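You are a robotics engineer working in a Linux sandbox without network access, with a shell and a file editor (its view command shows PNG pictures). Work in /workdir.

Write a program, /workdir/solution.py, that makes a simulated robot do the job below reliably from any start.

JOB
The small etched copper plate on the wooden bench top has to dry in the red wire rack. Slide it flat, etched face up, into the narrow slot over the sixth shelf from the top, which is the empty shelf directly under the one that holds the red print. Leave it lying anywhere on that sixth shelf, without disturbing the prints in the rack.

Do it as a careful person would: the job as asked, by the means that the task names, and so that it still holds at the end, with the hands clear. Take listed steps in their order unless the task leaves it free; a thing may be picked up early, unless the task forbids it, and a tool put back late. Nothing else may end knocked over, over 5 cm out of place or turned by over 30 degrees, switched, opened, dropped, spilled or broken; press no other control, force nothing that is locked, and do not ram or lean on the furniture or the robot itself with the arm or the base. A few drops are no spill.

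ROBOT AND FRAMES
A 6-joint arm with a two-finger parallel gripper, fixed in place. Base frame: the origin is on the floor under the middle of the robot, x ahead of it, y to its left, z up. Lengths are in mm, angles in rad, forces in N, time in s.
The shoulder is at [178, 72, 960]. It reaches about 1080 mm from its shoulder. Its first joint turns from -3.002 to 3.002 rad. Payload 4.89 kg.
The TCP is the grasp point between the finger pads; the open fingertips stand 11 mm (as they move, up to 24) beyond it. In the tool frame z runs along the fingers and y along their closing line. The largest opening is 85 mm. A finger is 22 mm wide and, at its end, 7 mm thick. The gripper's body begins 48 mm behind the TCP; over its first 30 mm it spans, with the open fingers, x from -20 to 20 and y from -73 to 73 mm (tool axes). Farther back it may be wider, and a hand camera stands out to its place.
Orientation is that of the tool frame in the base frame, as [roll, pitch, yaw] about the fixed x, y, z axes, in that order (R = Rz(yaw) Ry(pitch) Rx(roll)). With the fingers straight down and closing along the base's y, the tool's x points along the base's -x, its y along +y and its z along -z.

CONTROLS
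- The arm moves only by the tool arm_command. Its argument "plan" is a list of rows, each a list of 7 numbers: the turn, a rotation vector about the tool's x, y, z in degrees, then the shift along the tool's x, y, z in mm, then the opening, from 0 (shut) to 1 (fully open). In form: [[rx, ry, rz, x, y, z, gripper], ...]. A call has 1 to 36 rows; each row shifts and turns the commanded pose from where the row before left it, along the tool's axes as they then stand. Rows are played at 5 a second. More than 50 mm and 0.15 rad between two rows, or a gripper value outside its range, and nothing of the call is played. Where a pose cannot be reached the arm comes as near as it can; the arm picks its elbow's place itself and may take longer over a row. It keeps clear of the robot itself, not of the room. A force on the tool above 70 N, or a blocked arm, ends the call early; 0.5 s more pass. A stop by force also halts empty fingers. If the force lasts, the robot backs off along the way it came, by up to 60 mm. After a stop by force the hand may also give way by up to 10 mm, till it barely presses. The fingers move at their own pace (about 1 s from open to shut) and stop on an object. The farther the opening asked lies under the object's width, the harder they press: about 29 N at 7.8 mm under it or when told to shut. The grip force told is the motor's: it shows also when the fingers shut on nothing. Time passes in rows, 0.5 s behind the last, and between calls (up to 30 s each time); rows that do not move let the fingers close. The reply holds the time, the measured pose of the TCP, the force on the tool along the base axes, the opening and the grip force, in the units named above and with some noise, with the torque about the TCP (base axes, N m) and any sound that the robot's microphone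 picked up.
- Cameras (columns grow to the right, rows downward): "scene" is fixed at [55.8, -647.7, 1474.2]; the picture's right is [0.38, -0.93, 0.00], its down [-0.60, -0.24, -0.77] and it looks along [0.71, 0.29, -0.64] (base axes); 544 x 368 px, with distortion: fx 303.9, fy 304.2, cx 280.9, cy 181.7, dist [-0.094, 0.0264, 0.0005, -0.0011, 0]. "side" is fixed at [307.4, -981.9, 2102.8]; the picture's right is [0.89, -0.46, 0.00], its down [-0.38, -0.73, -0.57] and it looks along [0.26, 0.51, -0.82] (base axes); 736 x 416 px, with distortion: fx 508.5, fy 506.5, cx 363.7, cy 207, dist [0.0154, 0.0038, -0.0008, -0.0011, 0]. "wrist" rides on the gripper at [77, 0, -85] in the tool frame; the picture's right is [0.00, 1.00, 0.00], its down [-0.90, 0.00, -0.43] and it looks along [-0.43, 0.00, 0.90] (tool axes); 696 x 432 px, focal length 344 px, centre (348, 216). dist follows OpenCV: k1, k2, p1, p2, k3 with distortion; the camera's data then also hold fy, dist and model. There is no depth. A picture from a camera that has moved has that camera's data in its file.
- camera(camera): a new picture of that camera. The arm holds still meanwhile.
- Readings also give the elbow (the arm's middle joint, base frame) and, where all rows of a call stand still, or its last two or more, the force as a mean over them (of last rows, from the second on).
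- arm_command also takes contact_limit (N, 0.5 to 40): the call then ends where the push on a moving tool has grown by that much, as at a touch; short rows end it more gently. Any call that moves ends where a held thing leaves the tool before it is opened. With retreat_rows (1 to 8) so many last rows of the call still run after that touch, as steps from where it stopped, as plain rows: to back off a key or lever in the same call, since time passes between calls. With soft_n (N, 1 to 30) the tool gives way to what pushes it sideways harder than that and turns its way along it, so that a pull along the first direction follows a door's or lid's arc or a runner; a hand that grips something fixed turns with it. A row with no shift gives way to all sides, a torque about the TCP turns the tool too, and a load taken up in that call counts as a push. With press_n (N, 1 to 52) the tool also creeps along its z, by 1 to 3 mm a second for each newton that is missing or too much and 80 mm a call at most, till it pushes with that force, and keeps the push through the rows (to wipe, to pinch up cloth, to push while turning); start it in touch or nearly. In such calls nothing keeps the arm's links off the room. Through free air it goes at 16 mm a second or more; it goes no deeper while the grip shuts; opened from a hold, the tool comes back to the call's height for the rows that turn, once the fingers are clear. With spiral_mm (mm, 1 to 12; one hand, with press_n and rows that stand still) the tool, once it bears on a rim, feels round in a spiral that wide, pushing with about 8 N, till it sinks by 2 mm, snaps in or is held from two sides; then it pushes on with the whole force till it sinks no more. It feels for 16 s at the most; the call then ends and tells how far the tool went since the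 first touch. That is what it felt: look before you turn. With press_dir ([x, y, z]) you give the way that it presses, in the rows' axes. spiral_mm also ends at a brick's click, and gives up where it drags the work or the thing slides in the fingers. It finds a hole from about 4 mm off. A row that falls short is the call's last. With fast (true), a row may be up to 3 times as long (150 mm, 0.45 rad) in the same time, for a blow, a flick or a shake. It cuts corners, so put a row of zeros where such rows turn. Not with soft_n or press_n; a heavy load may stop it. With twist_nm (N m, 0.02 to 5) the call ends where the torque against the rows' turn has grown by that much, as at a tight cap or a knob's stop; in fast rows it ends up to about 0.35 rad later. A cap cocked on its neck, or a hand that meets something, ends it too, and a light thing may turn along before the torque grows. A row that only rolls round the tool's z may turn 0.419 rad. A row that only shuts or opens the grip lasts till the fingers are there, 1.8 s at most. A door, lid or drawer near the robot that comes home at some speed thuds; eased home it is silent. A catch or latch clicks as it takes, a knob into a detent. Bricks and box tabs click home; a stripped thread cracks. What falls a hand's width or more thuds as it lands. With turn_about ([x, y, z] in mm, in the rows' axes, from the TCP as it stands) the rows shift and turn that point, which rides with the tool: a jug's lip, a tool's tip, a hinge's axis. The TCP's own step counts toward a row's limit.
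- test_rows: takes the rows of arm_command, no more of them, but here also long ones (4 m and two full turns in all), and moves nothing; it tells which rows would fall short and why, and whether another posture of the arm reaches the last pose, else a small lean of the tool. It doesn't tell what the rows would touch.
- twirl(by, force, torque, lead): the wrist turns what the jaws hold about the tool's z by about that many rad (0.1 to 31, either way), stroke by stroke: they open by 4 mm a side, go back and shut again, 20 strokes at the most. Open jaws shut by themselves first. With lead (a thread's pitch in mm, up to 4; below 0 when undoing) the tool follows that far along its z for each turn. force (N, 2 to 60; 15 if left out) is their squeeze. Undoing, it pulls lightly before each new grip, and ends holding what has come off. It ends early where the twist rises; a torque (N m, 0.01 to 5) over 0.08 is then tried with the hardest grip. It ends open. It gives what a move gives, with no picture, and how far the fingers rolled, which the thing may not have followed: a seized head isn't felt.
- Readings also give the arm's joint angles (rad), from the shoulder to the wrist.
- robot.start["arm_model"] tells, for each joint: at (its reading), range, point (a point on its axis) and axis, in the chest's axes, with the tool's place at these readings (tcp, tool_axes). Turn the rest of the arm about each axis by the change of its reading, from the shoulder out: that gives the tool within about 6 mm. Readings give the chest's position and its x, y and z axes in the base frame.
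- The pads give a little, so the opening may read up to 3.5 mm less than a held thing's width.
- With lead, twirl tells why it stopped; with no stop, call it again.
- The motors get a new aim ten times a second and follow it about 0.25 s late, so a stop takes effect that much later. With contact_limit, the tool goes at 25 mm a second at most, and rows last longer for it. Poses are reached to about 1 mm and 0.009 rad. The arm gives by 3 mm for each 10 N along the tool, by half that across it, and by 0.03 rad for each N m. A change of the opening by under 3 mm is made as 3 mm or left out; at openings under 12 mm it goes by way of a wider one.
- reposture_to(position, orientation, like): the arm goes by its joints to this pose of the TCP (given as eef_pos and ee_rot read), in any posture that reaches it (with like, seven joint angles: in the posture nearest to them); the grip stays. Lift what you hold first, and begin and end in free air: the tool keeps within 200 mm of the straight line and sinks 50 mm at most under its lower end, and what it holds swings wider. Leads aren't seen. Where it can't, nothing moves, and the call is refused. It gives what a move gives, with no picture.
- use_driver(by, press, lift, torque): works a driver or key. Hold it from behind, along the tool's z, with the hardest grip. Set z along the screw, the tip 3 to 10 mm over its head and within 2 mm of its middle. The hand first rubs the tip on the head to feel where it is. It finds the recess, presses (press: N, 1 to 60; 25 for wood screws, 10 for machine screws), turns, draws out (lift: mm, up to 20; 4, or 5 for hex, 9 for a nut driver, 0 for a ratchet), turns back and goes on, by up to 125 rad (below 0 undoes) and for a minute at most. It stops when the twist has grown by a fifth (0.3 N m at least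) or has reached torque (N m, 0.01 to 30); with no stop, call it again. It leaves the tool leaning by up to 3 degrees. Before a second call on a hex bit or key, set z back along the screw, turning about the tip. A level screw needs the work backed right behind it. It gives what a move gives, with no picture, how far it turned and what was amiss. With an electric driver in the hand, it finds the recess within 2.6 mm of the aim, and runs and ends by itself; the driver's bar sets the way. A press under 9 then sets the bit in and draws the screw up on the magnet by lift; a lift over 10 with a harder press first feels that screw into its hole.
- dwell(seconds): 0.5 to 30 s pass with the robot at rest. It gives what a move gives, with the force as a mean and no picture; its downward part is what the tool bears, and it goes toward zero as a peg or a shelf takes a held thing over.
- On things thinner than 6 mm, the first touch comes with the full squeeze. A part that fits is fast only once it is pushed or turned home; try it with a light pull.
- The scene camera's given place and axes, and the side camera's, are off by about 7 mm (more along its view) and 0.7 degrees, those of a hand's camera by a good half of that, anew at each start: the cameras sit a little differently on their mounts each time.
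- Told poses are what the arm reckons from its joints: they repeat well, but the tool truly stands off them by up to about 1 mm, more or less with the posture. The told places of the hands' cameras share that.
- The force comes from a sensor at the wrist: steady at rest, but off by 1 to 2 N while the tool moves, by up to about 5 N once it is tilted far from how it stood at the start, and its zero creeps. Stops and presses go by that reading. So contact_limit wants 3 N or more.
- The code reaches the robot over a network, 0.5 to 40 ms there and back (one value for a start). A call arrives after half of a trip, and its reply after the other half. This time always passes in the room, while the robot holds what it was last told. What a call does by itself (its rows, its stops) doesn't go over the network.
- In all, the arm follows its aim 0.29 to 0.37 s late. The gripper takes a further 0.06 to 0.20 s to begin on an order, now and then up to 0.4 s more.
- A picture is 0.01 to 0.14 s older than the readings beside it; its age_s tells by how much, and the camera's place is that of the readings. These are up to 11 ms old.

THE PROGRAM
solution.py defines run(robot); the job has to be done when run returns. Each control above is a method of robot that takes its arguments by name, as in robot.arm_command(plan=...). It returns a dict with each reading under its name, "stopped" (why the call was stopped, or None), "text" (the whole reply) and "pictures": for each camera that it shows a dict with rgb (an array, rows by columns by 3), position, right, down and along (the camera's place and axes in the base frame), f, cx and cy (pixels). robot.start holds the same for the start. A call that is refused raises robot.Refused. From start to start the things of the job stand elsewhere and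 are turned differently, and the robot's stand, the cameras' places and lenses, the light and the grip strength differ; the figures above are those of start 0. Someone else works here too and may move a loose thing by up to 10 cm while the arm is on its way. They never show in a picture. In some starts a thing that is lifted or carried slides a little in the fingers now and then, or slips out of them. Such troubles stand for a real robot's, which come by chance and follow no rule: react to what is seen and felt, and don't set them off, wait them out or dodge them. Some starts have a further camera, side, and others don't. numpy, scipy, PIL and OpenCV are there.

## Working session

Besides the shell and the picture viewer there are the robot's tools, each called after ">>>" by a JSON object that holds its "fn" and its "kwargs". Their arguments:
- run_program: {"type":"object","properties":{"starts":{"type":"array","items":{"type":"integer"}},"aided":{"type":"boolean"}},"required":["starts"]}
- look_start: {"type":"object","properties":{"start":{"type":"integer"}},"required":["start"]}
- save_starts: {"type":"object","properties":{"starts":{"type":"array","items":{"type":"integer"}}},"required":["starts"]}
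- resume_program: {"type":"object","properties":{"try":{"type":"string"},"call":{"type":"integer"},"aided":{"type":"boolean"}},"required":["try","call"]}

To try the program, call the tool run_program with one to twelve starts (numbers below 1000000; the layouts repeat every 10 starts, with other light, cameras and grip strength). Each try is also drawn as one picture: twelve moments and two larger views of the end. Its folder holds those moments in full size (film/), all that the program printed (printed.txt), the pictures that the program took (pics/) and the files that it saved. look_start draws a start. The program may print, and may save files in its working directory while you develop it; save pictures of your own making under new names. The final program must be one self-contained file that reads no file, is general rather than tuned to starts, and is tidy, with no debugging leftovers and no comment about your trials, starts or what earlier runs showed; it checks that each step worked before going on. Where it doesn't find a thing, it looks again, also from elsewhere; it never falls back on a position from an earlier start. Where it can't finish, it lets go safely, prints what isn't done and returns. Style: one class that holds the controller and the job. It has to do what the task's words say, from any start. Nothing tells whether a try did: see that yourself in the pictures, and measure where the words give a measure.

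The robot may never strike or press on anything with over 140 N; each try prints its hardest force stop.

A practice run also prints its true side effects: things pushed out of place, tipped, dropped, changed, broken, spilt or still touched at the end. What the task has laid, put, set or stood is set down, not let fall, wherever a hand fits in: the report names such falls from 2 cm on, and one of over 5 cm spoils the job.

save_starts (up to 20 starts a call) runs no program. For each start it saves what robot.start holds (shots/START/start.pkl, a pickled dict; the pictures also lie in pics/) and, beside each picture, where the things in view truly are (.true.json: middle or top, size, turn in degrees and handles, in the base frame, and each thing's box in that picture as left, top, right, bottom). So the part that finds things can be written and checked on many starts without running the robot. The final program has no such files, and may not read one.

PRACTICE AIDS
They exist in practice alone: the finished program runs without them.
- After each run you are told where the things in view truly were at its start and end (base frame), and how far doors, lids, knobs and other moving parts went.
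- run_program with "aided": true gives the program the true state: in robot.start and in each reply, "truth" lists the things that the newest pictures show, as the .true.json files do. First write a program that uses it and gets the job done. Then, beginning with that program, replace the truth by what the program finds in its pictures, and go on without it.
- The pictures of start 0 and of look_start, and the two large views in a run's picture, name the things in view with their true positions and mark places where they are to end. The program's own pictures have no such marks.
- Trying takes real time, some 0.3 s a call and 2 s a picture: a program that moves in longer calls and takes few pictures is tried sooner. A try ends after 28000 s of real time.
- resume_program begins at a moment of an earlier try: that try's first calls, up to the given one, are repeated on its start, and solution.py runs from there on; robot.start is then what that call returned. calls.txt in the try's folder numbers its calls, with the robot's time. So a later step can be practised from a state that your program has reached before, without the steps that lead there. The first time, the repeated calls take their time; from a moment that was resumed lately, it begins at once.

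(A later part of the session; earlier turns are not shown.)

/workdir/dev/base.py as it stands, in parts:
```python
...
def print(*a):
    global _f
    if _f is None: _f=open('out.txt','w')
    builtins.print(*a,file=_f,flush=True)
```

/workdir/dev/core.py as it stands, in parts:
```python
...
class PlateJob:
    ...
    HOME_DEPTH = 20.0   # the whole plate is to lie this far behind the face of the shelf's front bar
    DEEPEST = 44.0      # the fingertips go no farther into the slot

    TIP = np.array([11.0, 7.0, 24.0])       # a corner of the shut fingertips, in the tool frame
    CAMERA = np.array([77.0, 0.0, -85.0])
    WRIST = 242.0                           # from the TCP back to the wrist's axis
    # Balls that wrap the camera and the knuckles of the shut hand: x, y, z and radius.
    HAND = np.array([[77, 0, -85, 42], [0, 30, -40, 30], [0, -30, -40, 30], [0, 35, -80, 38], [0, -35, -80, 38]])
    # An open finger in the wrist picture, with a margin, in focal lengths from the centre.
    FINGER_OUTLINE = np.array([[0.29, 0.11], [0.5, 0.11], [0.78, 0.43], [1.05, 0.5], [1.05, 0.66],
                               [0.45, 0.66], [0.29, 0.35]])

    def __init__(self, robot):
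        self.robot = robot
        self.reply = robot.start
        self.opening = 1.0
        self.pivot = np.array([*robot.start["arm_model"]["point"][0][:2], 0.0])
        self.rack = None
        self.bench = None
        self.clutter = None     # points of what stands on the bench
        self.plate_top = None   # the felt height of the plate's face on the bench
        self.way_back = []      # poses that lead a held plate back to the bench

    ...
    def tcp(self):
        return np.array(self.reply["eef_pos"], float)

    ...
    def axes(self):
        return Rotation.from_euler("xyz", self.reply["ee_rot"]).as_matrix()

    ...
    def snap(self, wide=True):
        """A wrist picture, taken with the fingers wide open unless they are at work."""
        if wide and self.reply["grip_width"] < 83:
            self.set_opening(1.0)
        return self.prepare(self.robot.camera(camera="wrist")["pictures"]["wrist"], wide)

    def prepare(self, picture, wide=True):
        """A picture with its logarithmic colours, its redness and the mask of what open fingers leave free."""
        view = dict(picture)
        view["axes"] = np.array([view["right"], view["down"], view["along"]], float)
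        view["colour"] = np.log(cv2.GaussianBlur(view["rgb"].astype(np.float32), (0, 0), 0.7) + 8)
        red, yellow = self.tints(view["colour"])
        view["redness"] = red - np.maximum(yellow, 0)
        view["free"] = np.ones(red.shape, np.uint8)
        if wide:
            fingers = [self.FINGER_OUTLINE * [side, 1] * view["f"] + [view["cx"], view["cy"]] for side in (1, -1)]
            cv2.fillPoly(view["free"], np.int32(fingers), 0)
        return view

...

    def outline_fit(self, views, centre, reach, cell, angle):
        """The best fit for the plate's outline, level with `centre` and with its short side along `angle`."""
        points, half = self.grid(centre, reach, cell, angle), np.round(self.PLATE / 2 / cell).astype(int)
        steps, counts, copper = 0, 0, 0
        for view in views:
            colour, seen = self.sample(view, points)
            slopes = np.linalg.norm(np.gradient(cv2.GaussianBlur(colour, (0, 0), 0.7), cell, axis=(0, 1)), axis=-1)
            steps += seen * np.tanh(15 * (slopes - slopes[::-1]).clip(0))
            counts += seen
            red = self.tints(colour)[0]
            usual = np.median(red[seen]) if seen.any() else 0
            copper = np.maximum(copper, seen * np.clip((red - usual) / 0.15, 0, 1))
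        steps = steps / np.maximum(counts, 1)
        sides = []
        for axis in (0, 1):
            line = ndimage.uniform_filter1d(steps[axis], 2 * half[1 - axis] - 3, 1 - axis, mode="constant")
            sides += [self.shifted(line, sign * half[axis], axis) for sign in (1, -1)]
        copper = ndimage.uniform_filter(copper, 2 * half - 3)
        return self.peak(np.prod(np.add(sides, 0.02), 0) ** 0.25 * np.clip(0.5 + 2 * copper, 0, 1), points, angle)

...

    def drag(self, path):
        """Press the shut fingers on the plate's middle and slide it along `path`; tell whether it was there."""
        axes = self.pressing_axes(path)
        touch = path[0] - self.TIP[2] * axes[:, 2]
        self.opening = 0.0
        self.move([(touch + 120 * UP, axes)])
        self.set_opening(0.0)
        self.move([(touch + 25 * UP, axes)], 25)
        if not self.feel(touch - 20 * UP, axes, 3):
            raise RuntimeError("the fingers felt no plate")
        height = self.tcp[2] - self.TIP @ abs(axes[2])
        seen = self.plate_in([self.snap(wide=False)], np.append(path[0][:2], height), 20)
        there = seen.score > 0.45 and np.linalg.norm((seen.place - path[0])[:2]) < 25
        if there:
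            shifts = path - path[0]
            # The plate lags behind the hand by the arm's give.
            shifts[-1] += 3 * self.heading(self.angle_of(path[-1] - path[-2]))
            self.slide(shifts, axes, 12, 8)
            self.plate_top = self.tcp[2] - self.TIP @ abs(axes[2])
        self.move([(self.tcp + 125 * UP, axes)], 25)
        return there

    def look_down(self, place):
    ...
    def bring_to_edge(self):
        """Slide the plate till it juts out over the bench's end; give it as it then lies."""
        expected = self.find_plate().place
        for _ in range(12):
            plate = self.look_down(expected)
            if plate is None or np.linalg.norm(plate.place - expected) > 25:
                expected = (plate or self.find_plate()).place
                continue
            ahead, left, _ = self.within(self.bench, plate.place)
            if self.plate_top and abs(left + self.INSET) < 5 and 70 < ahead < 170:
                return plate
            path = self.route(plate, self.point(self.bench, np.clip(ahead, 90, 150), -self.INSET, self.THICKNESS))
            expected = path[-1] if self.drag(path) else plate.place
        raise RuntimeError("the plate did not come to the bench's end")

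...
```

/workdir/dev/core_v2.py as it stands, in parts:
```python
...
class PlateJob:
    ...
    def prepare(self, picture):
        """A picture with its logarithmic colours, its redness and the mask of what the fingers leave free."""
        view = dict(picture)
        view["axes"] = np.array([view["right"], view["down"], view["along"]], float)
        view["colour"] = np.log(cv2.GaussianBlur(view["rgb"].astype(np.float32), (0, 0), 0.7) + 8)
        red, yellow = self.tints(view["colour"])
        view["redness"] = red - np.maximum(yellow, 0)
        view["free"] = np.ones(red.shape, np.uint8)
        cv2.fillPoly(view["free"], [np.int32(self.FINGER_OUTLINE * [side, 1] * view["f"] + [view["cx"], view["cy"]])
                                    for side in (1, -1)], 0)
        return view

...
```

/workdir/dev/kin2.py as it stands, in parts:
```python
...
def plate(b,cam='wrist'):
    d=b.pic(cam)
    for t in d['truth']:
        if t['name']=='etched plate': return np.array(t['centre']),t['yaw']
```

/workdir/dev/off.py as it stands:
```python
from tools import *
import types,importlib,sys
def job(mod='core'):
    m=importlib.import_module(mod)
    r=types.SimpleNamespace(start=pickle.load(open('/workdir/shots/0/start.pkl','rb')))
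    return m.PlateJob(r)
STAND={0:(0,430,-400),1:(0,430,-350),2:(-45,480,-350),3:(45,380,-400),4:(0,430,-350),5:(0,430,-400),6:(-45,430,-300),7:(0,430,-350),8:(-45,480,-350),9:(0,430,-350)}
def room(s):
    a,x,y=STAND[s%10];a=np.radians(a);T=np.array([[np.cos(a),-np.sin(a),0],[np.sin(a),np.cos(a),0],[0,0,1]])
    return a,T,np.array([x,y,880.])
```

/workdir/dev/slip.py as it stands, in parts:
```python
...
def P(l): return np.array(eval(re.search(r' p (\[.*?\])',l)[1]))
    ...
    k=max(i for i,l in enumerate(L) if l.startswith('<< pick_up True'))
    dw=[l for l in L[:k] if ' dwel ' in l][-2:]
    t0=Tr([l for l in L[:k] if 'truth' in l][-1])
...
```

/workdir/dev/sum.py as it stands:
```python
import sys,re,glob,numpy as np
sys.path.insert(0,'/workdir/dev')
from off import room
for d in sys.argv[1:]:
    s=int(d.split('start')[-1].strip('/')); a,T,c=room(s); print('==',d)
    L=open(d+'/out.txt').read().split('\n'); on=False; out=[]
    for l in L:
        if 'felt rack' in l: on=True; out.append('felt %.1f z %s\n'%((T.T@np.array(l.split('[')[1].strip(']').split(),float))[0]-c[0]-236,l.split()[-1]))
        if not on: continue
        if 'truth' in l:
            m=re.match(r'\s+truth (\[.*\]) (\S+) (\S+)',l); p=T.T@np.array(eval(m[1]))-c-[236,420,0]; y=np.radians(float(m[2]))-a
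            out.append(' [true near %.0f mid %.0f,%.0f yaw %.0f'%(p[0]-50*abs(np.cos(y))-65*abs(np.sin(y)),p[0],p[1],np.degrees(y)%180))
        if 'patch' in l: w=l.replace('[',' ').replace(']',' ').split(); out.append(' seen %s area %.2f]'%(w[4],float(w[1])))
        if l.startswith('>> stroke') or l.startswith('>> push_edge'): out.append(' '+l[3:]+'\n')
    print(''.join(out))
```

View /workdir/dev/pics/v.png

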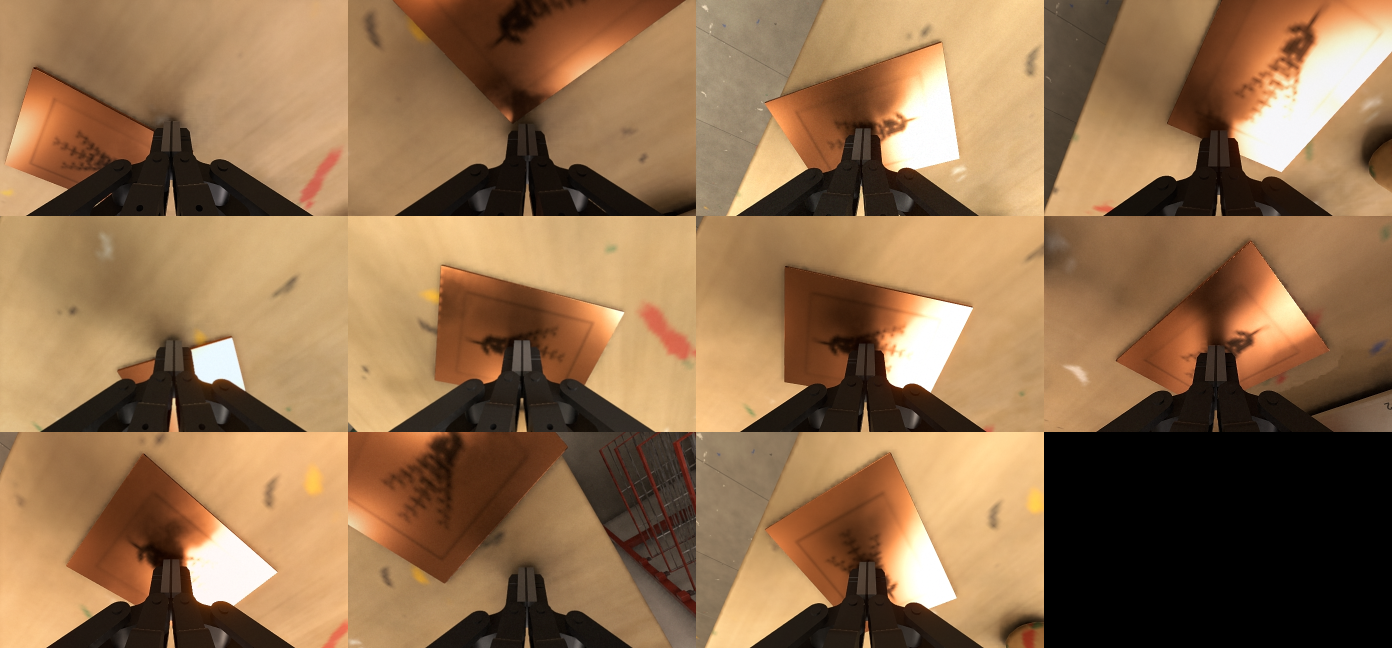

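```bash
cd /workdir; cat > dev/touch2.py <<'EOF'
import sys,re
sys.path.insert(0,'/workdir/dev')
from off import *
j=job()
for d in sys.argv[1:]:
    L=open(d+'/out.txt').read().split('\n'); P=pickle.load(open(d+'/log.pkl','rb')); ind=False; out=[]
    for i,l in enumerate(L):
        if l.startswith('<< look_down {'): pl=eval(l[13:])
        if l.startswith('>> drag'): ind=True
        if ind and ' pic ' in l:
            k=int(l.split()[-1]); ind=False
            t=np.array(eval(re.match(r'\s+truth (\[.*\])',L[i+1])[1])); c=np.array([*pl['place'][:2],883.])
            f=j.outline_fit([j.prepare(P[k],False)],c,85,1,pl['angle'])
            out.append('%s%.2f/%.0f'%('MOVED ' if np.linalg.norm((t-c)[:2])>25 else '',f.score,np.linalg.norm(f.place-c)))
    print(d[-2:],*out[:7],sep='  ')
EOF
python3 dev/touch2.py runs/016_*; python3 dev/sum.py runs/016_start6[124789] runs/016_start70;  python3 dev/slip.py runs/016_start6[124789] runs/016_start70 2>&1 | tail -3
```

```text
61  MOVED 0.19/59  0.48/8
62  MOVED 0.15/67  0.71/4
63  0.38/3  0.35/2  0.35/3  0.33/3  0.38/2  0.36/3  0.36/3
64  MOVED 0.28/15  0.64/2  0.66/1
65  MOVED 0.19/10  0.35/10  0.36/10  0.36/10  0.36/10  0.35/11  0.36/10
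66  0.38/6  0.36/4  0.38/4  0.38/4  0.37/7  0.38/6  0.38/6
67  0.37/3  0.39/0  0.36/1  0.35/2  0.54/1
68  0.69/1
69  MOVED 0.27/27  0.78/2
70  0.53/4
== runs/016_start61
felt -0.5 z 978.8]
 [true near -32 mid 28,44 yaw 171 seen -29. area 1.10] push_edge 43.8 -29.0
 [true near -3 mid 49,47 yaw 178 seen -6. area 1.14] stroke 49.2 14.0 44.0
 [true near 24 mid 77,47 yaw 177 seen 21. area 1.17]
== runs/016_start62
felt -0.5 z ]
 [true near -51 mid 25,42 yaw 74 seen -48. area 1.03] push_edge 35.7 -48.0
 [true near -5 mid 66,46 yaw 82 seen -7. area 1.07] stroke 40.4 14.0 44.0
 [true near 23 mid 94,46 yaw 82 seen 20. area 1.06] stroke 7.7 32.0 44.0
 [true near 33 mid 104,46 yaw 82 seen 28. area 1.07]
== runs/016_start64
felt -0.2 z 978.3]
 [true near -53 mid 22,43 yaw 77 seen -52. area 1.08] push_edge 42.2 -52.0
 [true near -6 mid 65,46 yaw 82 seen -8. area 1.14] stroke 44.5 14.0 44.0
 [true near 22 mid 93,45 yaw 82 seen 21. area 1.09]
== runs/016_start67
felt -1.1 z 978.9]
 [true near -55 mid 24,41 yaw 69 seen -55. area 1.18] push_edge 45.7 -55.0
 [true near -10 mid 67,41 yaw 73 seen -9. area 1.23] stroke 46.8 14.0 44.0
 [true near 16 mid 93,41 yaw 73 seen 15. area 1.23] stroke 19.6 30.0 44.0
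 [true near 25 mid 102,41 yaw 73 seen 26. area 1.23]
== runs/016_start68
felt -0.3 z 978.7]
 [true near -29 mid 38,37 yaw 163 seen -28. area 1.19] stroke 50.1 14.0 44.0
 [true near 1 mid 67,37 yaw 164 seen 0. area 1.22] stroke 10.7 15.0 44.0
 [true near 28 mid 93,39 yaw 165 seen 27. area 1.25]
== runs/016_start69
felt -0.9 z 980.1]
 [true near -47 mid 23,39 yaw 84 seen -42. area 0.98] push_edge 37.2 -42.0
 [true near -2 mid 65,42 yaw 88 seen -6. area 1.01] stroke 40.3 14.0 44.0
 [true near 27 mid 94,42 yaw 88 seen 25. area 1.01]
== runs/016_start70
felt -0.6 z 979.3]
 [true near -55 mid 26,37 yaw 135 seen -54. area 1.09] push_edge 46.3 -54.0
 [true near -18 mid 59,34 yaw 148 seen -17. area 1.12] stroke 43.0 14.0 44.0
 [true near 11 mid 88,33 yaw 148 seen 12. area 1.15] stroke 14.5 25.0 44.0
 [true near 27 mid 104,33 yaw 148 seen 30. area 1.13]
    print(s,'grip',rel(t0,dw[0],a-np.pi/2+.3),'release',rel(t1,L[g-1],a),'weight',round(F(dw[0])[2]-F(dw[1])[2],1),'w',min(W),max(W),'ff',re.search(r' w \S+ (\S+)',dw[1])[1],'z',P(dw[0])[2],P(L[g-1])[2])
                          ~~^^^
IndexError: list index out of range
```

```bash
cd /workdir; python3 - <<'EOF'
s=open('dev/core.py').read()
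def rep(a,b):
    global s
    assert s.count(a)==1,(s.count(a),a)
    s=s.replace(a,b)
def block(a,b,new):
    global s
    i=s.index(a); j=s.index(b,i); s=s[:i]+new+s[j:]
block("    # An open finger in the wrist picture","    def __init__",'''    # A finger in the wrist picture, with a margin, in focal lengths from the centre.
    OPEN_FINGER = np.array([[0.29, 0.11], [0.5, 0.11], [0.78, 0.43], [1.05, 0.5], [1.05, 0.66], [0.45, 0.66],
                            [0.29, 0.35]])
    SHUT_FINGER = np.array([[0.0, 0.04], [0.12, 0.04], [0.17, 0.26], [0.32, 0.28], [0.9, 0.66], [0.0, 0.66]])

''')
block("        if wide:\n            fingers","        return view",'''        finger = self.OPEN_FINGER if wide else self.SHUT_FINGER
        for side in (1, -1):
            cv2.fillPoly(view["free"], np.int32([finger * [side, 1] * view["f"] + [view["cx"], view["cy"]]]), 0)
''')
rep("the mask of what open fingers leave free","the mask of what the fingers leave free")
rep('''    def outline_fit(self, views, centre, reach, cell, angle):
        """The best fit for the plate's outline, level with `centre` and with its short side along `angle`."""''','''    def outline_fit(self, views, centre, reach, cell, angle, hidden=0.0):
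        """The best fit for the plate's outline, level with `centre` and with its short side along `angle`.

        A stretch of it that no view shows counts `hidden` times as much as one that is plain to see.
        """''')
rep("        steps = steps / np.maximum(counts, 1)\n","        steps = steps / np.maximum(counts, 1) + hidden * (counts == 0)\n")
rep("    def drag(self, path):","    def drag(self, plate, path):")
block("        height = self.tcp[2] - self.TIP @ abs(axes[2])\n","        if there:",'''        self.plate_top = self.tcp[2] - self.TIP @ abs(axes[2])
        seen = self.outline_fit([self.snap(wide=False)], np.append(path[0][:2], self.plate_top), 85, 1, plate.angle, 0.8)
        there = seen.score > 0.6 and np.linalg.norm((seen.place - path[0])[:2]) < 14
''')
rep("self.drag(path)","self.drag(plate, path)")
open('dev/core.py','w').write(s)
EOF
sed -i "s/85,1,pl\['angle'\])/85,1,pl['angle'],0.8)/" dev/touch2.py; python3 dev/touch2.py runs/016_*
```

```text
61  MOVED 0.46/39  0.74/4
62  MOVED 0.33/39  0.92/4
63  0.70/4  0.70/4  0.70/4  0.70/4  0.71/3  0.71/4  0.70/4
64  MOVED 0.47/13  0.91/1  0.88/1
65  MOVED 0.24/20  0.70/1  0.71/1  0.71/1  0.71/1  0.71/2  0.71/1
66  0.71/2  0.71/2  0.71/2  0.71/2  0.70/3  0.71/2  0.71/1
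67  0.75/0  0.75/1  0.74/2  0.74/1  0.82/1
68  0.92/1
69  MOVED 0.56/37  0.94/1
70  0.80/1
```

```bash
cd /workdir; sed -i "s/c,85,1,pl/c,130,1,pl/" dev/touch2.py; python3 dev/touch2.py runs/016_*
```

```text
61  MOVED 0.80/80  0.74/4
62  MOVED 0.83/94  0.92/4
63  0.70/4  0.70/4  0.70/4  0.70/4  0.71/3  0.71/4  0.70/4
64  MOVED 0.82/61  0.91/1  0.88/1
65  MOVED 0.44/62  0.70/1  0.71/1  0.71/1  0.71/1  0.71/2  0.71/1
66  0.71/2  0.71/2  0.71/2  0.71/2  0.70/3  0.71/2  0.71/1
67  0.75/0  0.75/1  0.74/2  0.74/1  0.82/1
68  0.92/1
69  MOVED 0.63/82  0.94/1
70  0.80/1
```

```bash
cd /workdir; python3 - <<'EOF'
s=open('dev/core.py').read()
a='''        seen = self.outline_fit([self.snap(wide=False)], np.append(path[0][:2], self.plate_top), 85, 1, plate.angle, 0.8)
        there = seen.score > 0.6 and np.linalg.norm((seen.place - path[0])[:2]) < 14
'''
b='''        under = np.append(plate.place[:2], self.plate_top)
        seen = self.outline_fit([self.snap(wide=False)], under, 130, 1, plate.angle, hidden=0.8)
        there = seen.score > 0.5 and np.linalg.norm(seen.place - under) < 14
'''
assert a in s
s=s.replace(a,b)
open('dev/core.py','w').write(s)
t=open('dev/slip.py').read()
t=t.replace("dw=[l for l in L[:k] if ' dwel ' in l][-2:]","dw=[l for l in L[:k] if ' arm_ ' in l][-3::2]")
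open('dev/slip.py','w').write(t)
EOF
python3 dev/slip.py runs/016_start6[124789] runs/016_start70; cat dev/core.py dev/hook.py > solution.py
```

```text
61 grip [ 51.5   3.2 169.8] release [ 53.4   3.9 171. ] weight 3.7 w 2.8 2.8 ff 27.1 z 882.5 981.1
62 grip [51.5 -2.9 74.8] release [50.5 -3.4 74. ] weight 4.2 w 3.0 3.0 ff 32.1 z 882.3 980.8
64 grip [48.1 -1.4 78.8] release [47.1 -2.9 77. ] weight 5.2 w 2.9 2.9 ff 21.2 z 881.7 980.3
67 grip [47.5  1.2 71.8] release [49.9  0.1 69. ] weight 3.3 w 2.9 2.9 ff 25.2 z 882.8 980.8
68 grip [ 55.    1.8 163.8] release [ 63.    1.2 163. ] weight 4.2 w 2.8 2.8 ff 28.7 z 881.8 981.0
69 grip [48.7 -6.6 83.8] release [48.9 -7.5 84. ] weight 3.9 w 2.7 2.7 ff 39.3 z 883.0 982.0
70 grip [ 50.5   0.3 135.8] release [ 51.1   0.  135. ] weight 4.5 w 2.7 2.7 ff 16.0 z 882.8 981.4
```

>>> {"fn": "run_program", "kwargs": {"starts": [71,73,75,76,77,83,85,86], "aided": true}}

```text
start 71: the program ran to its end; ended at 165 s after 131 calls; force stops 0; side effects: none; picture: runs/017_start71/film.png
truly, at the start (base frame, mm): etched plate middle [609.0, -605.0, 881.0], turned 96.0 degrees; drying rack sixth leaf top top [870.0, 70.0, 979.0], turned -90.0 degrees
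truly, at the end (base frame, mm): etched plate middle [753.0, 114.0, 980.0], turned 175.0 degrees; drying rack sixth leaf top top [870.0, 70.0, 979.0], turned -90.0 degrees; mounted print middle [830.0, -6.0, 1065.0], turned -83.0 degrees; mounted print middle [830.0, 72.0, 1150.0], turned -87.0 degrees; mounted print middle [830.0, 121.0, 895.0], turned -96.0 degrees; drying rack fifth leaf middle [878.0, 70.0, 1060.0], turned to -0.0 degrees (shut 0.0, open 40.0); drying rack sixth leaf middle [878.0, 70.0, 975.0], turned to -0.0 degrees (shut 0.0, open 40.0); drying rack fourth leaf middle [878.0, 70.0, 1145.0], turned to -0.0 degrees (shut 0.0, open 40.0); drying rack seventh leaf middle [878.0, 70.0, 890.0], turned to -0.0 degrees (shut 0.0, open 40.0); drying rack third leaf middle [878.0, 70.0, 1230.0], turned to -0.0 degrees (shut 0.0, open 40.0); mounted print middle [830.0, 4.0, 1320.0], turned -88.0 degrees; drying rack eighth leaf middle [878.0, 70.0, 805.0], turned to -0.0 degrees (shut 0.0, open 40.0); drying rack second leaf middle [878.0, 70.0, 1315.0], turned to -0.0 degrees (shut 0.0, open 40.0)
truly, parts that move: drying rack fourth leaf turns from 0 (shut) to 40 (open) degrees: -0 at the start, -0 to -0 on the way, -0 at the end; drying rack third leaf turns from 0 (shut) to 40 (open) degrees: -0 at the start, -0 to -0 on the way, -0 at the end; drying rack fifth leaf turns from 0 (shut) to 40 (open) degrees: -0 at the start, -0 to -0 on the way, -0 at the end; drying rack sixth leaf turns from 0 (shut) to 40 (open) degrees: -0 at the start, -0 to -0 on the way, -0 at the end; drying rack second leaf turns from 0 (shut) to 40 (open) degrees: -0 at the start, -0 to -0 on the way, -0 at the end; drying rack first leaf turns from 0 (shut) to 40 (open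) degrees: -0 at the start, -0 to -0 on the way, -0 at the end; left hot plate heat dial turns from 210 (shut) to 0 (open) degrees: 210 at the start, 210 to 210 on the way, 210 at the end; right hot plate heat dial turns from 210 (shut) to 0 (open) degrees: 210 at the start, 210 to 210 on the way, 210 at the end
The plate lies on the sixth shelf.

start 73: the program ran to its end; ended at 172 s after 134 calls; force stops 0; side effects: none; picture: runs/017_start73/film.png
truly, at the start (base frame, mm): etched plate middle [789.0, -148.0, 881.0], turned -173.0 degrees
truly, at the end (base frame, mm): etched plate middle [467.0, 542.0, 980.0], turned -115.0 degrees; drying rack sixth leaf top top [566.0, 594.0, 979.0], turned -45.0 degrees; mounted print middle [592.0, 512.0, 1065.0], turned -38.0 degrees; mounted print middle [536.0, 567.0, 1150.0], turned -42.0 degrees; mounted print middle [501.0, 602.0, 895.0], turned -51.0 degrees; drying rack fifth leaf middle [571.0, 600.0, 1060.0], turned to -0.0 degrees (shut 0.0, open 40.0); drying rack sixth leaf middle [571.0, 600.0, 975.0], turned to -0.0 degrees (shut 0.0, open 40.0); drying rack fourth leaf middle [571.0, 600.0, 1145.0], turned to -0.0 degrees (shut 0.0, open 40.0); drying rack seventh leaf middle [571.0, 600.0, 890.0], turned to -0.0 degrees (shut 0.0, open 40.0); drying rack third leaf middle [571.0, 600.0, 1230.0], turned to -0.0 degrees (shut 0.0, open 40.0); mounted print middle [585.0, 519.0, 1320.0], turned -43.0 degrees; drying rack eighth leaf middle [571.0, 600.0, 805.0], turned to -0.0 degrees (shut 0.0, open 40.0); drying rack second leaf middle [571.0, 600.0, 1315.0], turned to -0.0 degrees (shut 0.0, open 40.0)
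truly, parts that move: drying rack fourth leaf turns from 0 (shut) to 40 (open) degrees: -0 at the start, -0 to -0 on the way, -0 at the end; drying rack third leaf turns from 0 (shut) to 40 (open) degrees: -0 at the start, -0 to -0 on the way, -0 at the end; drying rack fifth leaf turns from 0 (shut) to 40 (open) degrees: -0 at the start, -0 to -0 on the way, -0 at the end; drying rack second leaf turns from 0 (shut) to 40 (open) degrees: -0 at the start, -0 to -0 on the way, -0 at the end; drying rack sixth leaf turns from 0 (shut) to 40 (open) degrees: -0 at the start, -0 to -0 on the way, -0 at the end; drying rack first leaf turns from 0 (shut) to 40 (open) degrees: -0 at the start, -0 to -0 on the way, -0 at the end; left hot plate heat dial turns from 210 (shut) to 0 (open) degrees: 210 at the start, 210 to 210 on the way, 210 at the end; right hot plate heat dial turns from 210 (shut) to 0 (open) degrees: 210 at the start, 210 to 210 on the way, 210 at the end
The plate lies on the sixth shelf.

start 75: the program ran to its end; ended at 160 s after 129 calls; force stops 0; side effects: none; picture: runs/017_start75/film.png
truly, at the start (base frame, mm): etched plate middle [566.0, -555.0, 881.0], turned -118.0 degrees
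truly, at the end (base frame, mm): etched plate middle [774.0, 61.0, 980.0], turned -52.0 degrees; drying rack sixth leaf top top [870.0, 20.0, 979.0], turned -90.0 degrees; mounted print middle [830.0, -57.0, 1065.0], turned -83.0 degrees; mounted print middle [830.0, 22.0, 1150.0], turned -87.0 degrees; mounted print middle [830.0, 71.0, 895.0], turned -96.0 degrees; drying rack fifth leaf middle [878.0, 20.0, 1060.0], turned to -0.0 degrees (shut 0.0, open 40.0); drying rack sixth leaf middle [878.0, 20.0, 975.0], turned to -0.0 degrees (shut 0.0, open 40.0); drying rack fourth leaf middle [878.0, 20.0, 1145.0], turned to -0.0 degrees (shut 0.0, open 40.0); drying rack seventh leaf middle [878.0, 20.0, 890.0], turned to -0.0 degrees (shut 0.0, open 40.0); drying rack third leaf middle [878.0, 20.0, 1230.0], turned to -0.0 degrees (shut 0.0, open 40.0); mounted print middle [830.0, -47.0, 1320.0], turned -88.0 degrees; drying rack eighth leaf middle [878.0, 20.0, 805.0], turned to -0.0 degrees (shut 0.0, open 40.0); drying rack second leaf middle [878.0, 20.0, 1315.0], turned to -0.0 degrees (shut 0.0, open 40.0)
truly, parts that move: drying rack fourth leaf turns from 0 (shut) to 40 (open) degrees: -0 at the start, -0 to -0 on the way, -0 at the end; drying rack third leaf turns from 0 (shut) to 40 (open) degrees: -0 at the start, -0 to -0 on the way, -0 at the end; drying rack fifth leaf turns from 0 (shut) to 40 (open) degrees: -0 at the start, -0 to -0 on the way, -0 at the end; drying rack sixth leaf turns from 0 (shut) to 40 (open) degrees: -0 at the start, -0 to -0 on the way, -0 at the end; drying rack second leaf turns from 0 (shut) to 40 (open) degrees: -0 at the start, -0 to -0 on the way, -0 at the end; drying rack first leaf turns from 0 (shut) to 40 (open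) degrees: -0 at the start, -0 to -0 on the way, -0 at the end; left hot plate heat dial turns from 210 (shut) to 0 (open) degrees: 210 at the start, 210 to 210 on the way, 210 at the end; right hot plate heat dial turns from 210 (shut) to 0 (open) degrees: 210 at the start, 210 to 210 on the way, 210 at the end
The plate lies on the sixth shelf.

start 76: the program ran to its end; ended at 138 s after 105 calls; force stops 0; side effects: none; picture: runs/017_start76/film.png
truly, at the start (base frame, mm): etched plate middle [49.0, -747.0, 881.0], turned -103.0 degrees; drying rack sixth leaf top top [700.0, -530.0, 979.0], turned -135.0 degrees
truly, at the end (base frame, mm): etched plate middle [633.0, -418.0, 980.0], turned -44.0 degrees; drying rack sixth leaf top top [700.0, -530.0, 979.0], turned -135.0 degrees; mounted print middle [618.0, -556.0, 1065.0], turned -128.0 degrees; mounted print middle [673.0, -501.0, 1150.0], turned -132.0 degrees; mounted print middle [708.0, -466.0, 895.0], turned -141.0 degrees; drying rack fifth leaf middle [706.0, -536.0, 1060.0], turned to -0.0 degrees (shut 0.0, open 40.0); drying rack sixth leaf middle [706.0, -536.0, 975.0], turned to -0.0 degrees (shut 0.0, open 40.0); drying rack fourth leaf middle [706.0, -536.0, 1145.0], turned to -0.0 degrees (shut 0.0, open 40.0); drying rack seventh leaf middle [706.0, -536.0, 890.0], turned to -0.0 degrees (shut 0.0, open 40.0); drying rack third leaf middle [706.0, -536.0, 1230.0], turned to -0.0 degrees (shut 0.0, open 40.0); mounted print middle [625.0, -549.0, 1320.0], turned -133.0 degrees; drying rack eighth leaf middle [706.0, -536.0, 805.0], turned to -0.0 degrees (shut 0.0, open 40.0); drying rack second leaf middle [706.0, -536.0, 1315.0], turned to -0.0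 degrees (shut 0.0, open 40.0)
truly, parts that move: drying rack fourth leaf turns from 0 (shut) to 40 (open) degrees: -0 at the start, -0 to -0 on the way, -0 at the end; drying rack fifth leaf turns from 0 (shut) to 40 (open) degrees: -0 at the start, -0 to -0 on the way, -0 at the end; drying rack third leaf turns from 0 (shut) to 40 (open) degrees: -0 at the start, -0 to -0 on the way, -0 at the end; drying rack second leaf turns from 0 (shut) to 40 (open) degrees: -0 at the start, -0 to -0 on the way, -0 at the end; drying rack first leaf turns from 0 (shut) to 40 (open) degrees: -0 at the start, -0 to -0 on the way, -0 at the end; left hot plate heat dial turns from 210 (shut) to 0 (open) degrees: 210 at the start, 210 to 210 on the way, 210 at the end; right hot plate heat dial turns from 210 (shut) to 0 (open) degrees: 210 at the start, 210 to 210 on the way, 210 at the end; print bench proofs drawer slides from 0 (shut) to 466 (open) mm: 0 at the start, 0 to 0 on the way, 0 at the end
The plate lies on the sixth shelf.

start 77: the program ran to its end; ended at 167 s after 137 calls; force stops 0; side effects: none; picture: runs/017_start77/film.png
truly, at the start (base frame, mm): etched plate middle [708.0, -597.0, 881.0], turned 179.0 degrees; drying rack sixth leaf top top [870.0, 70.0, 979.0], turned -90.0 degrees; mounted print middle [830.0, 4.0, 1320.0], turned -88.0 degrees; mounted print middle [830.0, -6.0, 1065.0], turned -83.0 degrees; mounted print middle [830.0, 72.0, 1150.0], turned -87.0 degrees
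truly, at the end (base frame, mm): etched plate middle [772.0, 117.0, 980.0], turned -97.0 degrees; drying rack sixth leaf top top [870.0, 70.0, 979.0], turned -90.0 degrees; mounted print middle [830.0, -6.0, 1065.0], turned -83.0 degrees; mounted print middle [830.0, 72.0, 1150.0], turned -87.0 degrees; mounted print middle [830.0, 121.0, 895.0], turned -96.0 degrees; drying rack fifth leaf middle [878.0, 70.0, 1060.0], turned to -0.0 degrees (shut 0.0, open 40.0); drying rack sixth leaf middle [878.0, 70.0, 975.0], turned to -0.0 degrees (shut 0.0, open 40.0); drying rack fourth leaf middle [878.0, 70.0, 1145.0], turned to -0.0 degrees (shut 0.0, open 40.0); drying rack seventh leaf middle [878.0, 70.0, 890.0], turned to -0.0 degrees (shut 0.0, open 40.0); drying rack third leaf middle [878.0, 70.0, 1230.0], turned to -0.0 degrees (shut 0.0, open 40.0); mounted print middle [830.0, 4.0, 1320.0], turned -88.0 degrees; drying rack eighth leaf middle [878.0, 70.0, 805.0], turned to -0.0 degrees (shut 0.0, open 40.0); drying rack second leaf middle [878.0, 70.0, 1315.0], turned to -0.0 degrees (shut 0.0, open 40.0)
truly, parts that move: drying rack fourth leaf turns from 0 (shut) to 40 (open) degrees: -0 at the start, -0 to -0 on the way, -0 at the end; drying rack third leaf turns from 0 (shut) to 40 (open) degrees: -0 at the start, -0 to -0 on the way, -0 at the end; drying rack fifth leaf turns from 0 (shut) to 40 (open) degrees: -0 at the start, -0 to -0 on the way, -0 at the end; drying rack sixth leaf turns from 0 (shut) to 40 (open) degrees: -0 at the start, -0 to -0 on the way, -0 at the end; drying rack second leaf turns from 0 (shut) to 40 (open) degrees: -0 at the start, -0 to -0 on the way, -0 at the end; drying rack first leaf turns from 0 (shut) to 40 (open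) degrees: -0 at the start, -0 to -0 on the way, -0 at the end; left hot plate heat dial turns from 210 (shut) to 0 (open) degrees: 210 at the start, 210 to 210 on the way, 210 at the end; right hot plate heat dial turns from 210 (shut) to 0 (open) degrees: 210 at the start, 210 to 210 on the way, 210 at the end
The plate lies on the sixth shelf.

start 83: the program ran to its end; ended at 155 s after 118 calls; force stops 0; side effects: none; picture: runs/017_start83/film.png
truly, at the start (base frame, mm): etched plate middle [789.0, -148.0, 881.0], turned -173.0 degrees; drying rack sixth leaf top top [566.0, 594.0, 979.0], turned -45.0 degrees; mounted print middle [536.0, 567.0, 1150.0], turned -42.0 degrees; mounted print middle [592.0, 512.0, 1065.0], turned -38.0 degrees; mounted print middle [585.0, 519.0, 1320.0], turned -43.0 degrees; drying rack fourth leaf middle [571.0, 600.0, 1145.0], turned to -0.0 degrees (shut 0.0, open 40.0); drying rack third leaf middle [571.0, 600.0, 1230.0], turned to -0.0 degrees (shut 0.0, open 40.0); drying rack fifth leaf middle [571.0, 600.0, 1060.0], turned to -0.0 degrees (shut 0.0, open 40.0); drying rack second leaf middle [571.0, 600.0, 1315.0], turned to -0.0 degrees (shut 0.0, open 40.0); drying rack sixth leaf middle [571.0, 600.0, 975.0], turned to -0.0 degrees (shut 0.0, open 40.0); mounted print middle [501.0, 602.0, 895.0], turned -51.0 degrees; drying rack first leaf middle [571.0, 600.0, 1400.0], turned to -0.0 degrees (shut 0.0, open 40.0); drying rack seventh leaf middle [571.0, 600.0, 890.0], turned to -0.0 degrees (shut 0.0, open 40.0)
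truly, at the end (base frame, mm): etched plate middle [467.0, 546.0, 980.0], turned -115.0 degrees; drying rack sixth leaf top top [566.0, 594.0, 979.0], turned -45.0 degrees; mounted print middle [592.0, 512.0, 1065.0], turned -38.0 degrees; mounted print middle [536.0, 567.0, 1150.0], turned -42.0 degrees; mounted print middle [501.0, 602.0, 895.0], turned -51.0 degrees; drying rack fifth leaf middle [571.0, 600.0, 1060.0], turned to -0.0 degrees (shut 0.0, open 40.0); drying rack sixth leaf middle [571.0, 600.0, 975.0], turned to -0.0 degrees (shut 0.0, open 40.0); drying rack fourth leaf middle [571.0, 600.0, 1145.0], turned to -0.0 degrees (shut 0.0, open 40.0); drying rack seventh leaf middle [571.0, 600.0, 890.0], turned to -0.0 degrees (shut 0.0, open 40.0); drying rack third leaf middle [571.0, 600.0, 1230.0], turned to -0.0 degrees (shut 0.0, open 40.0); mounted print middle [585.0, 519.0, 1320.0], turned -43.0 degrees; drying rack eighth leaf middle [571.0, 600.0, 805.0], turned to -0.0 degrees (shut 0.0, open 40.0); drying rack second leaf middle [571.0, 600.0, 1315.0], turned to -0.0 degrees (shut 0.0, open 40.0)
truly, parts that move: drying rack fourth leaf turns from 0 (shut) to 40 (open) degrees: -0 at the start, -0 to -0 on the way, -0 at the end; drying rack third leaf turns from 0 (shut) to 40 (open) degrees: -0 at the start, -0 to -0 on the way, -0 at the end; drying rack fifth leaf turns from 0 (shut) to 40 (open) degrees: -0 at the start, -0 to -0 on the way, -0 at the end; drying rack second leaf turns from 0 (shut) to 40 (open) degrees: -0 at the start, -0 to -0 on the way, -0 at the end; drying rack sixth leaf turns from 0 (shut) to 40 (open) degrees: -0 at the start, -0 to -0 on the way, -0 at the end; drying rack first leaf turns from 0 (shut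) to 40 (open) degrees: -0 at the start, -0 to -0 on the way, -0 at the end; drying rack seventh leaf turns from 0 (shut) to 40 (open) degrees: -0 at the start, -0 to -0 on the way, -0 at the end; left hot plate heat dial turns from 210 (shut) to 0 (open) degrees: 210 at the start, 210 to 210 on the way, 210 at the end
The plate lies on the sixth shelf.

start 85: the program ran to its end; ended at 222 s after 164 calls; force stops 0; side effects: none; picture: runs/017_start85/film.png
truly, at the start (base frame, mm): etched plate middle [566.0, -555.0, 881.0], turned -118.0 degrees; drying rack sixth leaf top top [870.0, 20.0, 979.0], turned -90.0 degrees; mounted print middle [830.0, 22.0, 1150.0], turned -87.0 degrees; drying rack fourth leaf middle [878.0, 20.0, 1145.0], turned to -0.0 degrees (shut 0.0, open 40.0); drying rack third leaf middle [878.0, 20.0, 1230.0], turned to -0.0 degrees (shut 0.0, open 40.0); drying rack fifth leaf middle [878.0, 20.0, 1060.0], turned to -0.0 degrees (shut 0.0, open 40.0); mounted print middle [830.0, -57.0, 1065.0], turned -83.0 degrees; mounted print middle [830.0, -47.0, 1320.0], turned -88.0 degrees; drying rack second leaf middle [878.0, 20.0, 1315.0], turned to -0.0 degrees (shut 0.0, open 40.0); mounted print middle [830.0, 71.0, 895.0], turned -96.0 degrees
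truly, at the end (base frame, mm): etched plate middle [773.0, 56.0, 980.0], turned -32.0 degrees; drying rack sixth leaf top top [870.0, 20.0, 979.0], turned -90.0 degrees; mounted print middle [830.0, -57.0, 1065.0], turned -83.0 degrees; mounted print middle [830.0, 22.0, 1150.0], turned -87.0 degrees; mounted print middle [830.0, 71.0, 895.0], turned -96.0 degrees; drying rack fifth leaf middle [878.0, 20.0, 1060.0], turned to -0.0 degrees (shut 0.0, open 40.0); drying rack sixth leaf middle [878.0, 20.0, 975.0], turned to -0.0 degrees (shut 0.0, open 40.0); drying rack fourth leaf middle [878.0, 20.0, 1145.0], turned to -0.0 degrees (shut 0.0, open 40.0); drying rack seventh leaf middle [878.0, 20.0, 890.0], turned to -0.0 degrees (shut 0.0, open 40.0); drying rack third leaf middle [878.0, 20.0, 1230.0], turned to -0.0 degrees (shut 0.0, open 40.0); mounted print middle [830.0, -47.0, 1320.0], turned -88.0 degrees; drying rack eighth leaf middle [878.0, 20.0, 805.0], turned to -0.0 degrees (shut 0.0, open 40.0); drying rack second leaf middle [878.0, 20.0, 1315.0], turned to -0.0 degrees (shut 0.0, open 40.0)
truly, parts that move: drying rack fourth leaf turns from 0 (shut) to 40 (open) degrees: -0 at the start, -0 to -0 on the way, -0 at the end; drying rack third leaf turns from 0 (shut) to 40 (open) degrees: -0 at the start, -0 to -0 on the way, -0 at the end; drying rack fifth leaf turns from 0 (shut) to 40 (open) degrees: -0 at the start, -0 to -0 on the way, -0 at the end; drying rack second leaf turns from 0 (shut) to 40 (open) degrees: -0 at the start, -0 to -0 on the way, -0 at the end; drying rack sixth leaf turns from 0 (shut) to 40 (open) degrees: -0 at the start, -0 to -0 on the way, -0 at the end; drying rack first leaf turns from 0 (shut) to 40 (open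) degrees: -0 at the start, -0 to -0 on the way, -0 at the end; left hot plate heat dial turns from 210 (shut) to 0 (open) degrees: 210 at the start, 210 to 210 on the way, 210 at the end; right hot plate heat dial turns from 210 (shut) to 0 (open) degrees: 210 at the start, 210 to 210 on the way, 210 at the end
The plate lies on the sixth shelf.

start 86: the program ran to its end; ended at 155 s after 120 calls; force stops 0; side effects: none; picture: runs/017_start86/film.png
truly, at the start (base frame, mm): etched plate middle [49.0, -747.0, 881.0], turned -103.0 degrees; mounted print middle [625.0, -549.0, 1320.0], turned -133.0 degrees
truly, at the end (base frame, mm): etched plate middle [635.0, -416.0, 980.0], turned -44.0 degrees; drying rack sixth leaf top top [700.0, -530.0, 979.0], turned -135.0 degrees; mounted print middle [618.0, -556.0, 1065.0], turned -128.0 degrees; mounted print middle [673.0, -501.0, 1150.0], turned -132.0 degrees; mounted print middle [708.0, -466.0, 895.0], turned -141.0 degrees; drying rack fifth leaf middle [706.0, -536.0, 1060.0], turned to -0.0 degrees (shut 0.0, open 40.0); drying rack sixth leaf middle [706.0, -536.0, 975.0], turned to -0.0 degrees (shut 0.0, open 40.0); drying rack fourth leaf middle [706.0, -536.0, 1145.0], turned to -0.0 degrees (shut 0.0, open 40.0); drying rack seventh leaf middle [706.0, -536.0, 890.0], turned to -0.0 degrees (shut 0.0, open 40.0); drying rack third leaf middle [706.0, -536.0, 1230.0], turned to -0.0 degrees (shut 0.0, open 40.0); mounted print middle [625.0, -549.0, 1320.0], turned -133.0 degrees; drying rack eighth leaf middle [706.0, -536.0, 805.0], turned to -0.0 degrees (shut 0.0, open 40.0); drying rack second leaf middle [706.0, -536.0, 1315.0], turned to -0.0 degrees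 (shut 0.0, open 40.0)
truly, parts that move: drying rack fourth leaf turns from 0 (shut) to 40 (open) degrees: -0 at the start, -0 to -0 on the way, -0 at the end; drying rack fifth leaf turns from 0 (shut) to 40 (open) degrees: -0 at the start, -0 to -0 on the way, -0 at the end; drying rack third leaf turns from 0 (shut) to 40 (open) degrees: -0 at the start, -0 to -0 on the way, -0 at the end; drying rack second leaf turns from 0 (shut) to 40 (open) degrees: -0 at the start, -0 to -0 on the way, -0 at the end; drying rack first leaf turns from 0 (shut) to 40 (open) degrees: -0 at the start, -0 to -0 on the way, -0 at the end; left hot plate heat dial turns from 210 (shut) to 0 (open) degrees: 210 at the start, 210 to 210 on the way, 210 at the end; right hot plate heat dial turns from 210 (shut) to 0 (open) degrees: 210 at the start, 210 to 210 on the way, 210 at the end; print bench proofs drawer slides from 0 (shut) to 466 (open) mm: 0 at the start, 0 to 0 on the way, 0 at the end
The plate lies on the sixth shelf.
```

```bash
cd /workdir; python3 dev/slip.py runs/017_*; python3 dev/sum.py runs/017_* | grep -v '^felt' | awk '/^==/{if(p)print p; printf "%s ",$2; n=0; next}{p=$0; n++} END{print p}'; cat > dev/marg.py <<'EOF'
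import sys,re,numpy as np
sys.path.insert(0,'/workdir/dev')
from off import room
for d in sys.argv[1:]:
    s=int(d.split('start')[-1].strip('/')); a,T,c=room(s); t=open(d+'/out.txt').read()
    r=[eval(x) for x in re.findall(r'<< measure_rack (.*)',t)]; R=r[-1]; e=T.T@R['place']-c-[236,420,99]
    b=[eval(x) for x in re.findall(r'   bench (\{.*\})',t)]
    print(s,'rack x%d'%len(r),np.round(e).astype(int),round(np.degrees(R['angle']-a),1),'rough',re.findall(r"rough \{'score': ([\d.]+)",t),
      'bench',[round(x['score'],2) for x in b],np.round(T.T@b[-1]['place']-c).astype(int),'plate',min(re.findall(r"<< (?:find_plate|look_down) \{'score': ([\d.]+)",t)),
      'drag',''.join(x[0] for x in re.findall(r'<< drag (\w+)',t)),'pick',''.join(x[0] for x in re.findall(r'<< pick_up (\w+)',t)),'area',[x[:4] for x in re.findall(r'patch ([\d.]+)',t)][-2:],'short',t.count('test short'),'SOUND' in t,'OUT OF' in t)
EOF
python3 dev/marg.py runs/015_* runs/016_* runs/017_*
```

```text
71 grip [ 47.4   0.6 165.8] release [ 51.3  -1.2 165. ] weight 3.7 w 2.9 2.9 ff 33.9 z 883.3 982.0
73 grip [54.4  2.  36.8] release [54.2  2.2 36. ] weight 2.9 w 2.9 2.9 ff 34.6 z 883.4 981.5
75 grip [ 48.1   2.2 129.8] release [ 48.1   1.6 128. ] weight 3.8 w 2.7 2.7 ff 36.2 z 881.7 981.0
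76 grip [46.  -0.6 13.8] release [45.7 -3.  13. ] weight 3.9 w 2.9 2.9 ff 39.2 z 883.5 981.6
77 grip [45.8 -6.2 70.8] release [45.8 -6.4 71. ] weight 4.1 w 2.7 2.7 ff 18.9 z 882.4 980.6
83 grip [50.3 -1.3 33.8] release [51.  -1.5 34. ] weight 4.3 w 2.9 2.9 ff 32.9 z 882.3 980.9
85 grip [ 47.9   1.8 133.8] release [ 47.8   0.5 133. ] weight 3.6 w 2.8 2.8 ff 17.0 z 882.2 981.7
86 grip [46.9 -0.9 12.8] release [49.  -0.5 13. ] weight 4.2 w 2.7 2.7 ff 24.9 z 881.7 980.9
runs/017_start71  [true near 32 mid 87,44 yaw 175 seen 29. area 1.22]
runs/017_start73  [true near 28 mid 97,33 yaw 20 seen 29. area 1.25]
runs/017_start75  [true near 26 mid 108,41 yaw 128 seen 27. area 1.21]
runs/017_start76  [true near 26 mid 77,32 yaw 1 seen 22. area 1.17]
runs/017_start77  [true near 35 mid 106,47 yaw 83 seen 30. area 0.92]
runs/017_start83  [true near 31 mid 100,36 yaw 20 seen 30. area 1.08]
runs/017_start85  [true near 30 mid 107,36 yaw 148 seen 33. area 1.12]
runs/017_start86  [true near 26 mid 77,35 yaw 1 seen 22. area 1.10]
51 rack x1 [ 0  2 -2] -1.3 rough ['0.703'] bench [0.6, 0.6] [ 0  0 -3] plate 0.974 drag  pick T area ['1.17', '1.16'] short 0 False False
52 rack x1 [ 3  2 -2] -0.5 rough ['0.617'] bench [0.58] [ 0 -1 -3] plate 0.931 drag  pick T area ['1.10', '1.08'] short 7 False False
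53 rack x1 [ -6 -13   1] 0.0 rough ['0.738'] bench [0.66] [-2  1  6] plate 0.907 drag  pick T area ['1.15', '1.15'] short 0 False False
54 rack x1 [-10  -3   5] -0.6 rough ['0.683'] bench [0.48] [ 2 -4 13] plate 0.897 drag  pick T area ['1.23', '1.23'] short 0 False False
55 rack x1 [ 7 -9 -7] -0.5 rough ['0.617'] bench [0.42, 0.42] [-7 -4 -9] plate 0.909 drag  pick FT area ['1.18', '1.19'] short 0 False False
56 rack x1 [7 4 0] -0.3 rough ['0.609'] bench [0.56, 0.55] [ 2 -2 -5] plate 0.955 drag  pick T area ['1.01', '1.09'] short 3 False False
57 rack x1 [6 7 4] -0.1 rough ['0.741'] bench [0.64, 0.67] [ 6  0 -3] plate 0.72 drag  pick T area ['0.99', '0.96'] short 9 False False
58 rack x1 [ 5  2 -3] -0.4 rough ['0.613'] bench [0.57] [ 0  0 -5] plate 0.956 drag  pick T area ['1.09', '1.09'] short 5 False False
59 rack x1 [ 3  0 -2] 0.1 rough ['0.66'] bench [0.38] [ 0  2 -5] plate 0.87 drag  pick T area ['1.08', '1.08'] short 0 False False
60 rack x1 [ 7  1 -6] 0.1 rough ['0.628'] bench [0.41] [-1  3 -5] plate 0.908 drag  pick T area ['1.00', '1.01'] short 0 False False
61 rack x1 [ 7 -1 -7] -0.6 rough ['0.739'] bench [0.6] [-3  0 -9] plate 0.892 drag FT pick T area ['1.13', '1.16'] short 0 False False
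62 rack x1 [ 6  5 -3] -0.4 rough ['0.576'] bench [0.51, 0.55] [ 4  1 -3] plate 0.922 drag FT pick T area ['1.06', '1.07'] short 6 False False
63 rack x1 [12 -7 -4] 0.1 rough ['0.671'] bench [0.48] [ 1 -8 -7] plate 0.941 drag FFFFFFFFFFFF pick  area [] short 0 False False
64 rack x1 [-2  6  0] -0.2 rough ['0.767'] bench [0.67] [1 3 1] plate 0.85 drag FTT pick T area ['1.13', '1.09'] short 0 False False
65 rack x1 [10  3 -5] -0.2 rough ['0.606'] bench [0.51] [ 3 -2 -9] plate 0.925 drag FFFFFFFFFFF pick  area [] short 0 False False
66 rack x1 [ 8 -1 -1] -0.3 rough ['0.64'] bench [0.58] [ 1 -4 -9] plate 0.919 drag FFFFFFFFFFFF pick  area [] short 1 False False
67 rack x1 [-4  1  2] -0.8 rough ['0.671'] bench [0.5] [1 1 3] plate 0.94 drag FFFTT pick T area ['1.22', '1.23'] short 18 False False
68 rack x1 [ 6 -4 -1] -0.6 rough ['0.555'] bench [0.52] [ 1 -5 -1] plate 0.953 drag T pick T area ['1.22', '1.25'] short 5 False False
69 rack x1 [10  6  3] -0.4 rough ['0.651'] bench [0.4] [ 9 -6 -1] plate 0.698 drag FT pick T area ['1.00', '1.00'] short 0 False False
70 rack x1 [10 -3 -1] -0.2 rough ['0.611'] bench [0.55] [ 0 -5 -5] plate 0.963 drag T pick T area ['1.14', '1.12'] short 0 False False
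71 rack x1 [ 6  0 -3] -0.4 rough ['0.653'] bench [0.4] [-2 -2 -5] plate 0.918 drag TT pick T area ['1.17', '1.22'] short 0 False False
73 rack x1 [-5 -7  2] -0.4 rough ['0.672'] bench [0.45] [-1 -3  4] plate 0.951 drag FT pick T area ['1.26', '1.25'] short 0 False False
75 rack x1 [ 2  1 -4] -0.8 rough ['0.631'] bench [0.49, 0.62] [-1  1 -4] plate 0.927 drag FT pick T area ['1.18', '1.20'] short 0 False False
76 rack x1 [ 8 -1  3] -0.6 rough ['0.551'] bench [0.39] [ 2 -6 -5] plate 0.866 drag T pick T area ['1.17', '1.17'] short 1 False False
77 rack x1 [19  9 -5] 0.2 rough ['0.677'] bench [0.5] [  9   3 -14] plate 0.655 drag FT pick T area ['0.93', '0.91'] short 6 False False
83 rack x1 [ 7 -3 -1] 0.0 rough ['0.663'] bench [0.46] [ 5 -5 -1] plate 0.89 drag T pick T area ['1.08', '1.07'] short 0 False False
85 rack x1 [13  1 -5] -0.4 rough ['0.564'] bench [0.55, 0.58] [ -2  -3 -11] plate 0.866 drag TT pick FT area ['1.10', '1.12'] short 0 False False
86 rack x1 [8 1 1] -0.8 rough ['0.593'] bench [0.5] [ 2 -3 -9] plate 0.735 drag FT pick T area ['1.11', '1.1'] short 1 False False
```

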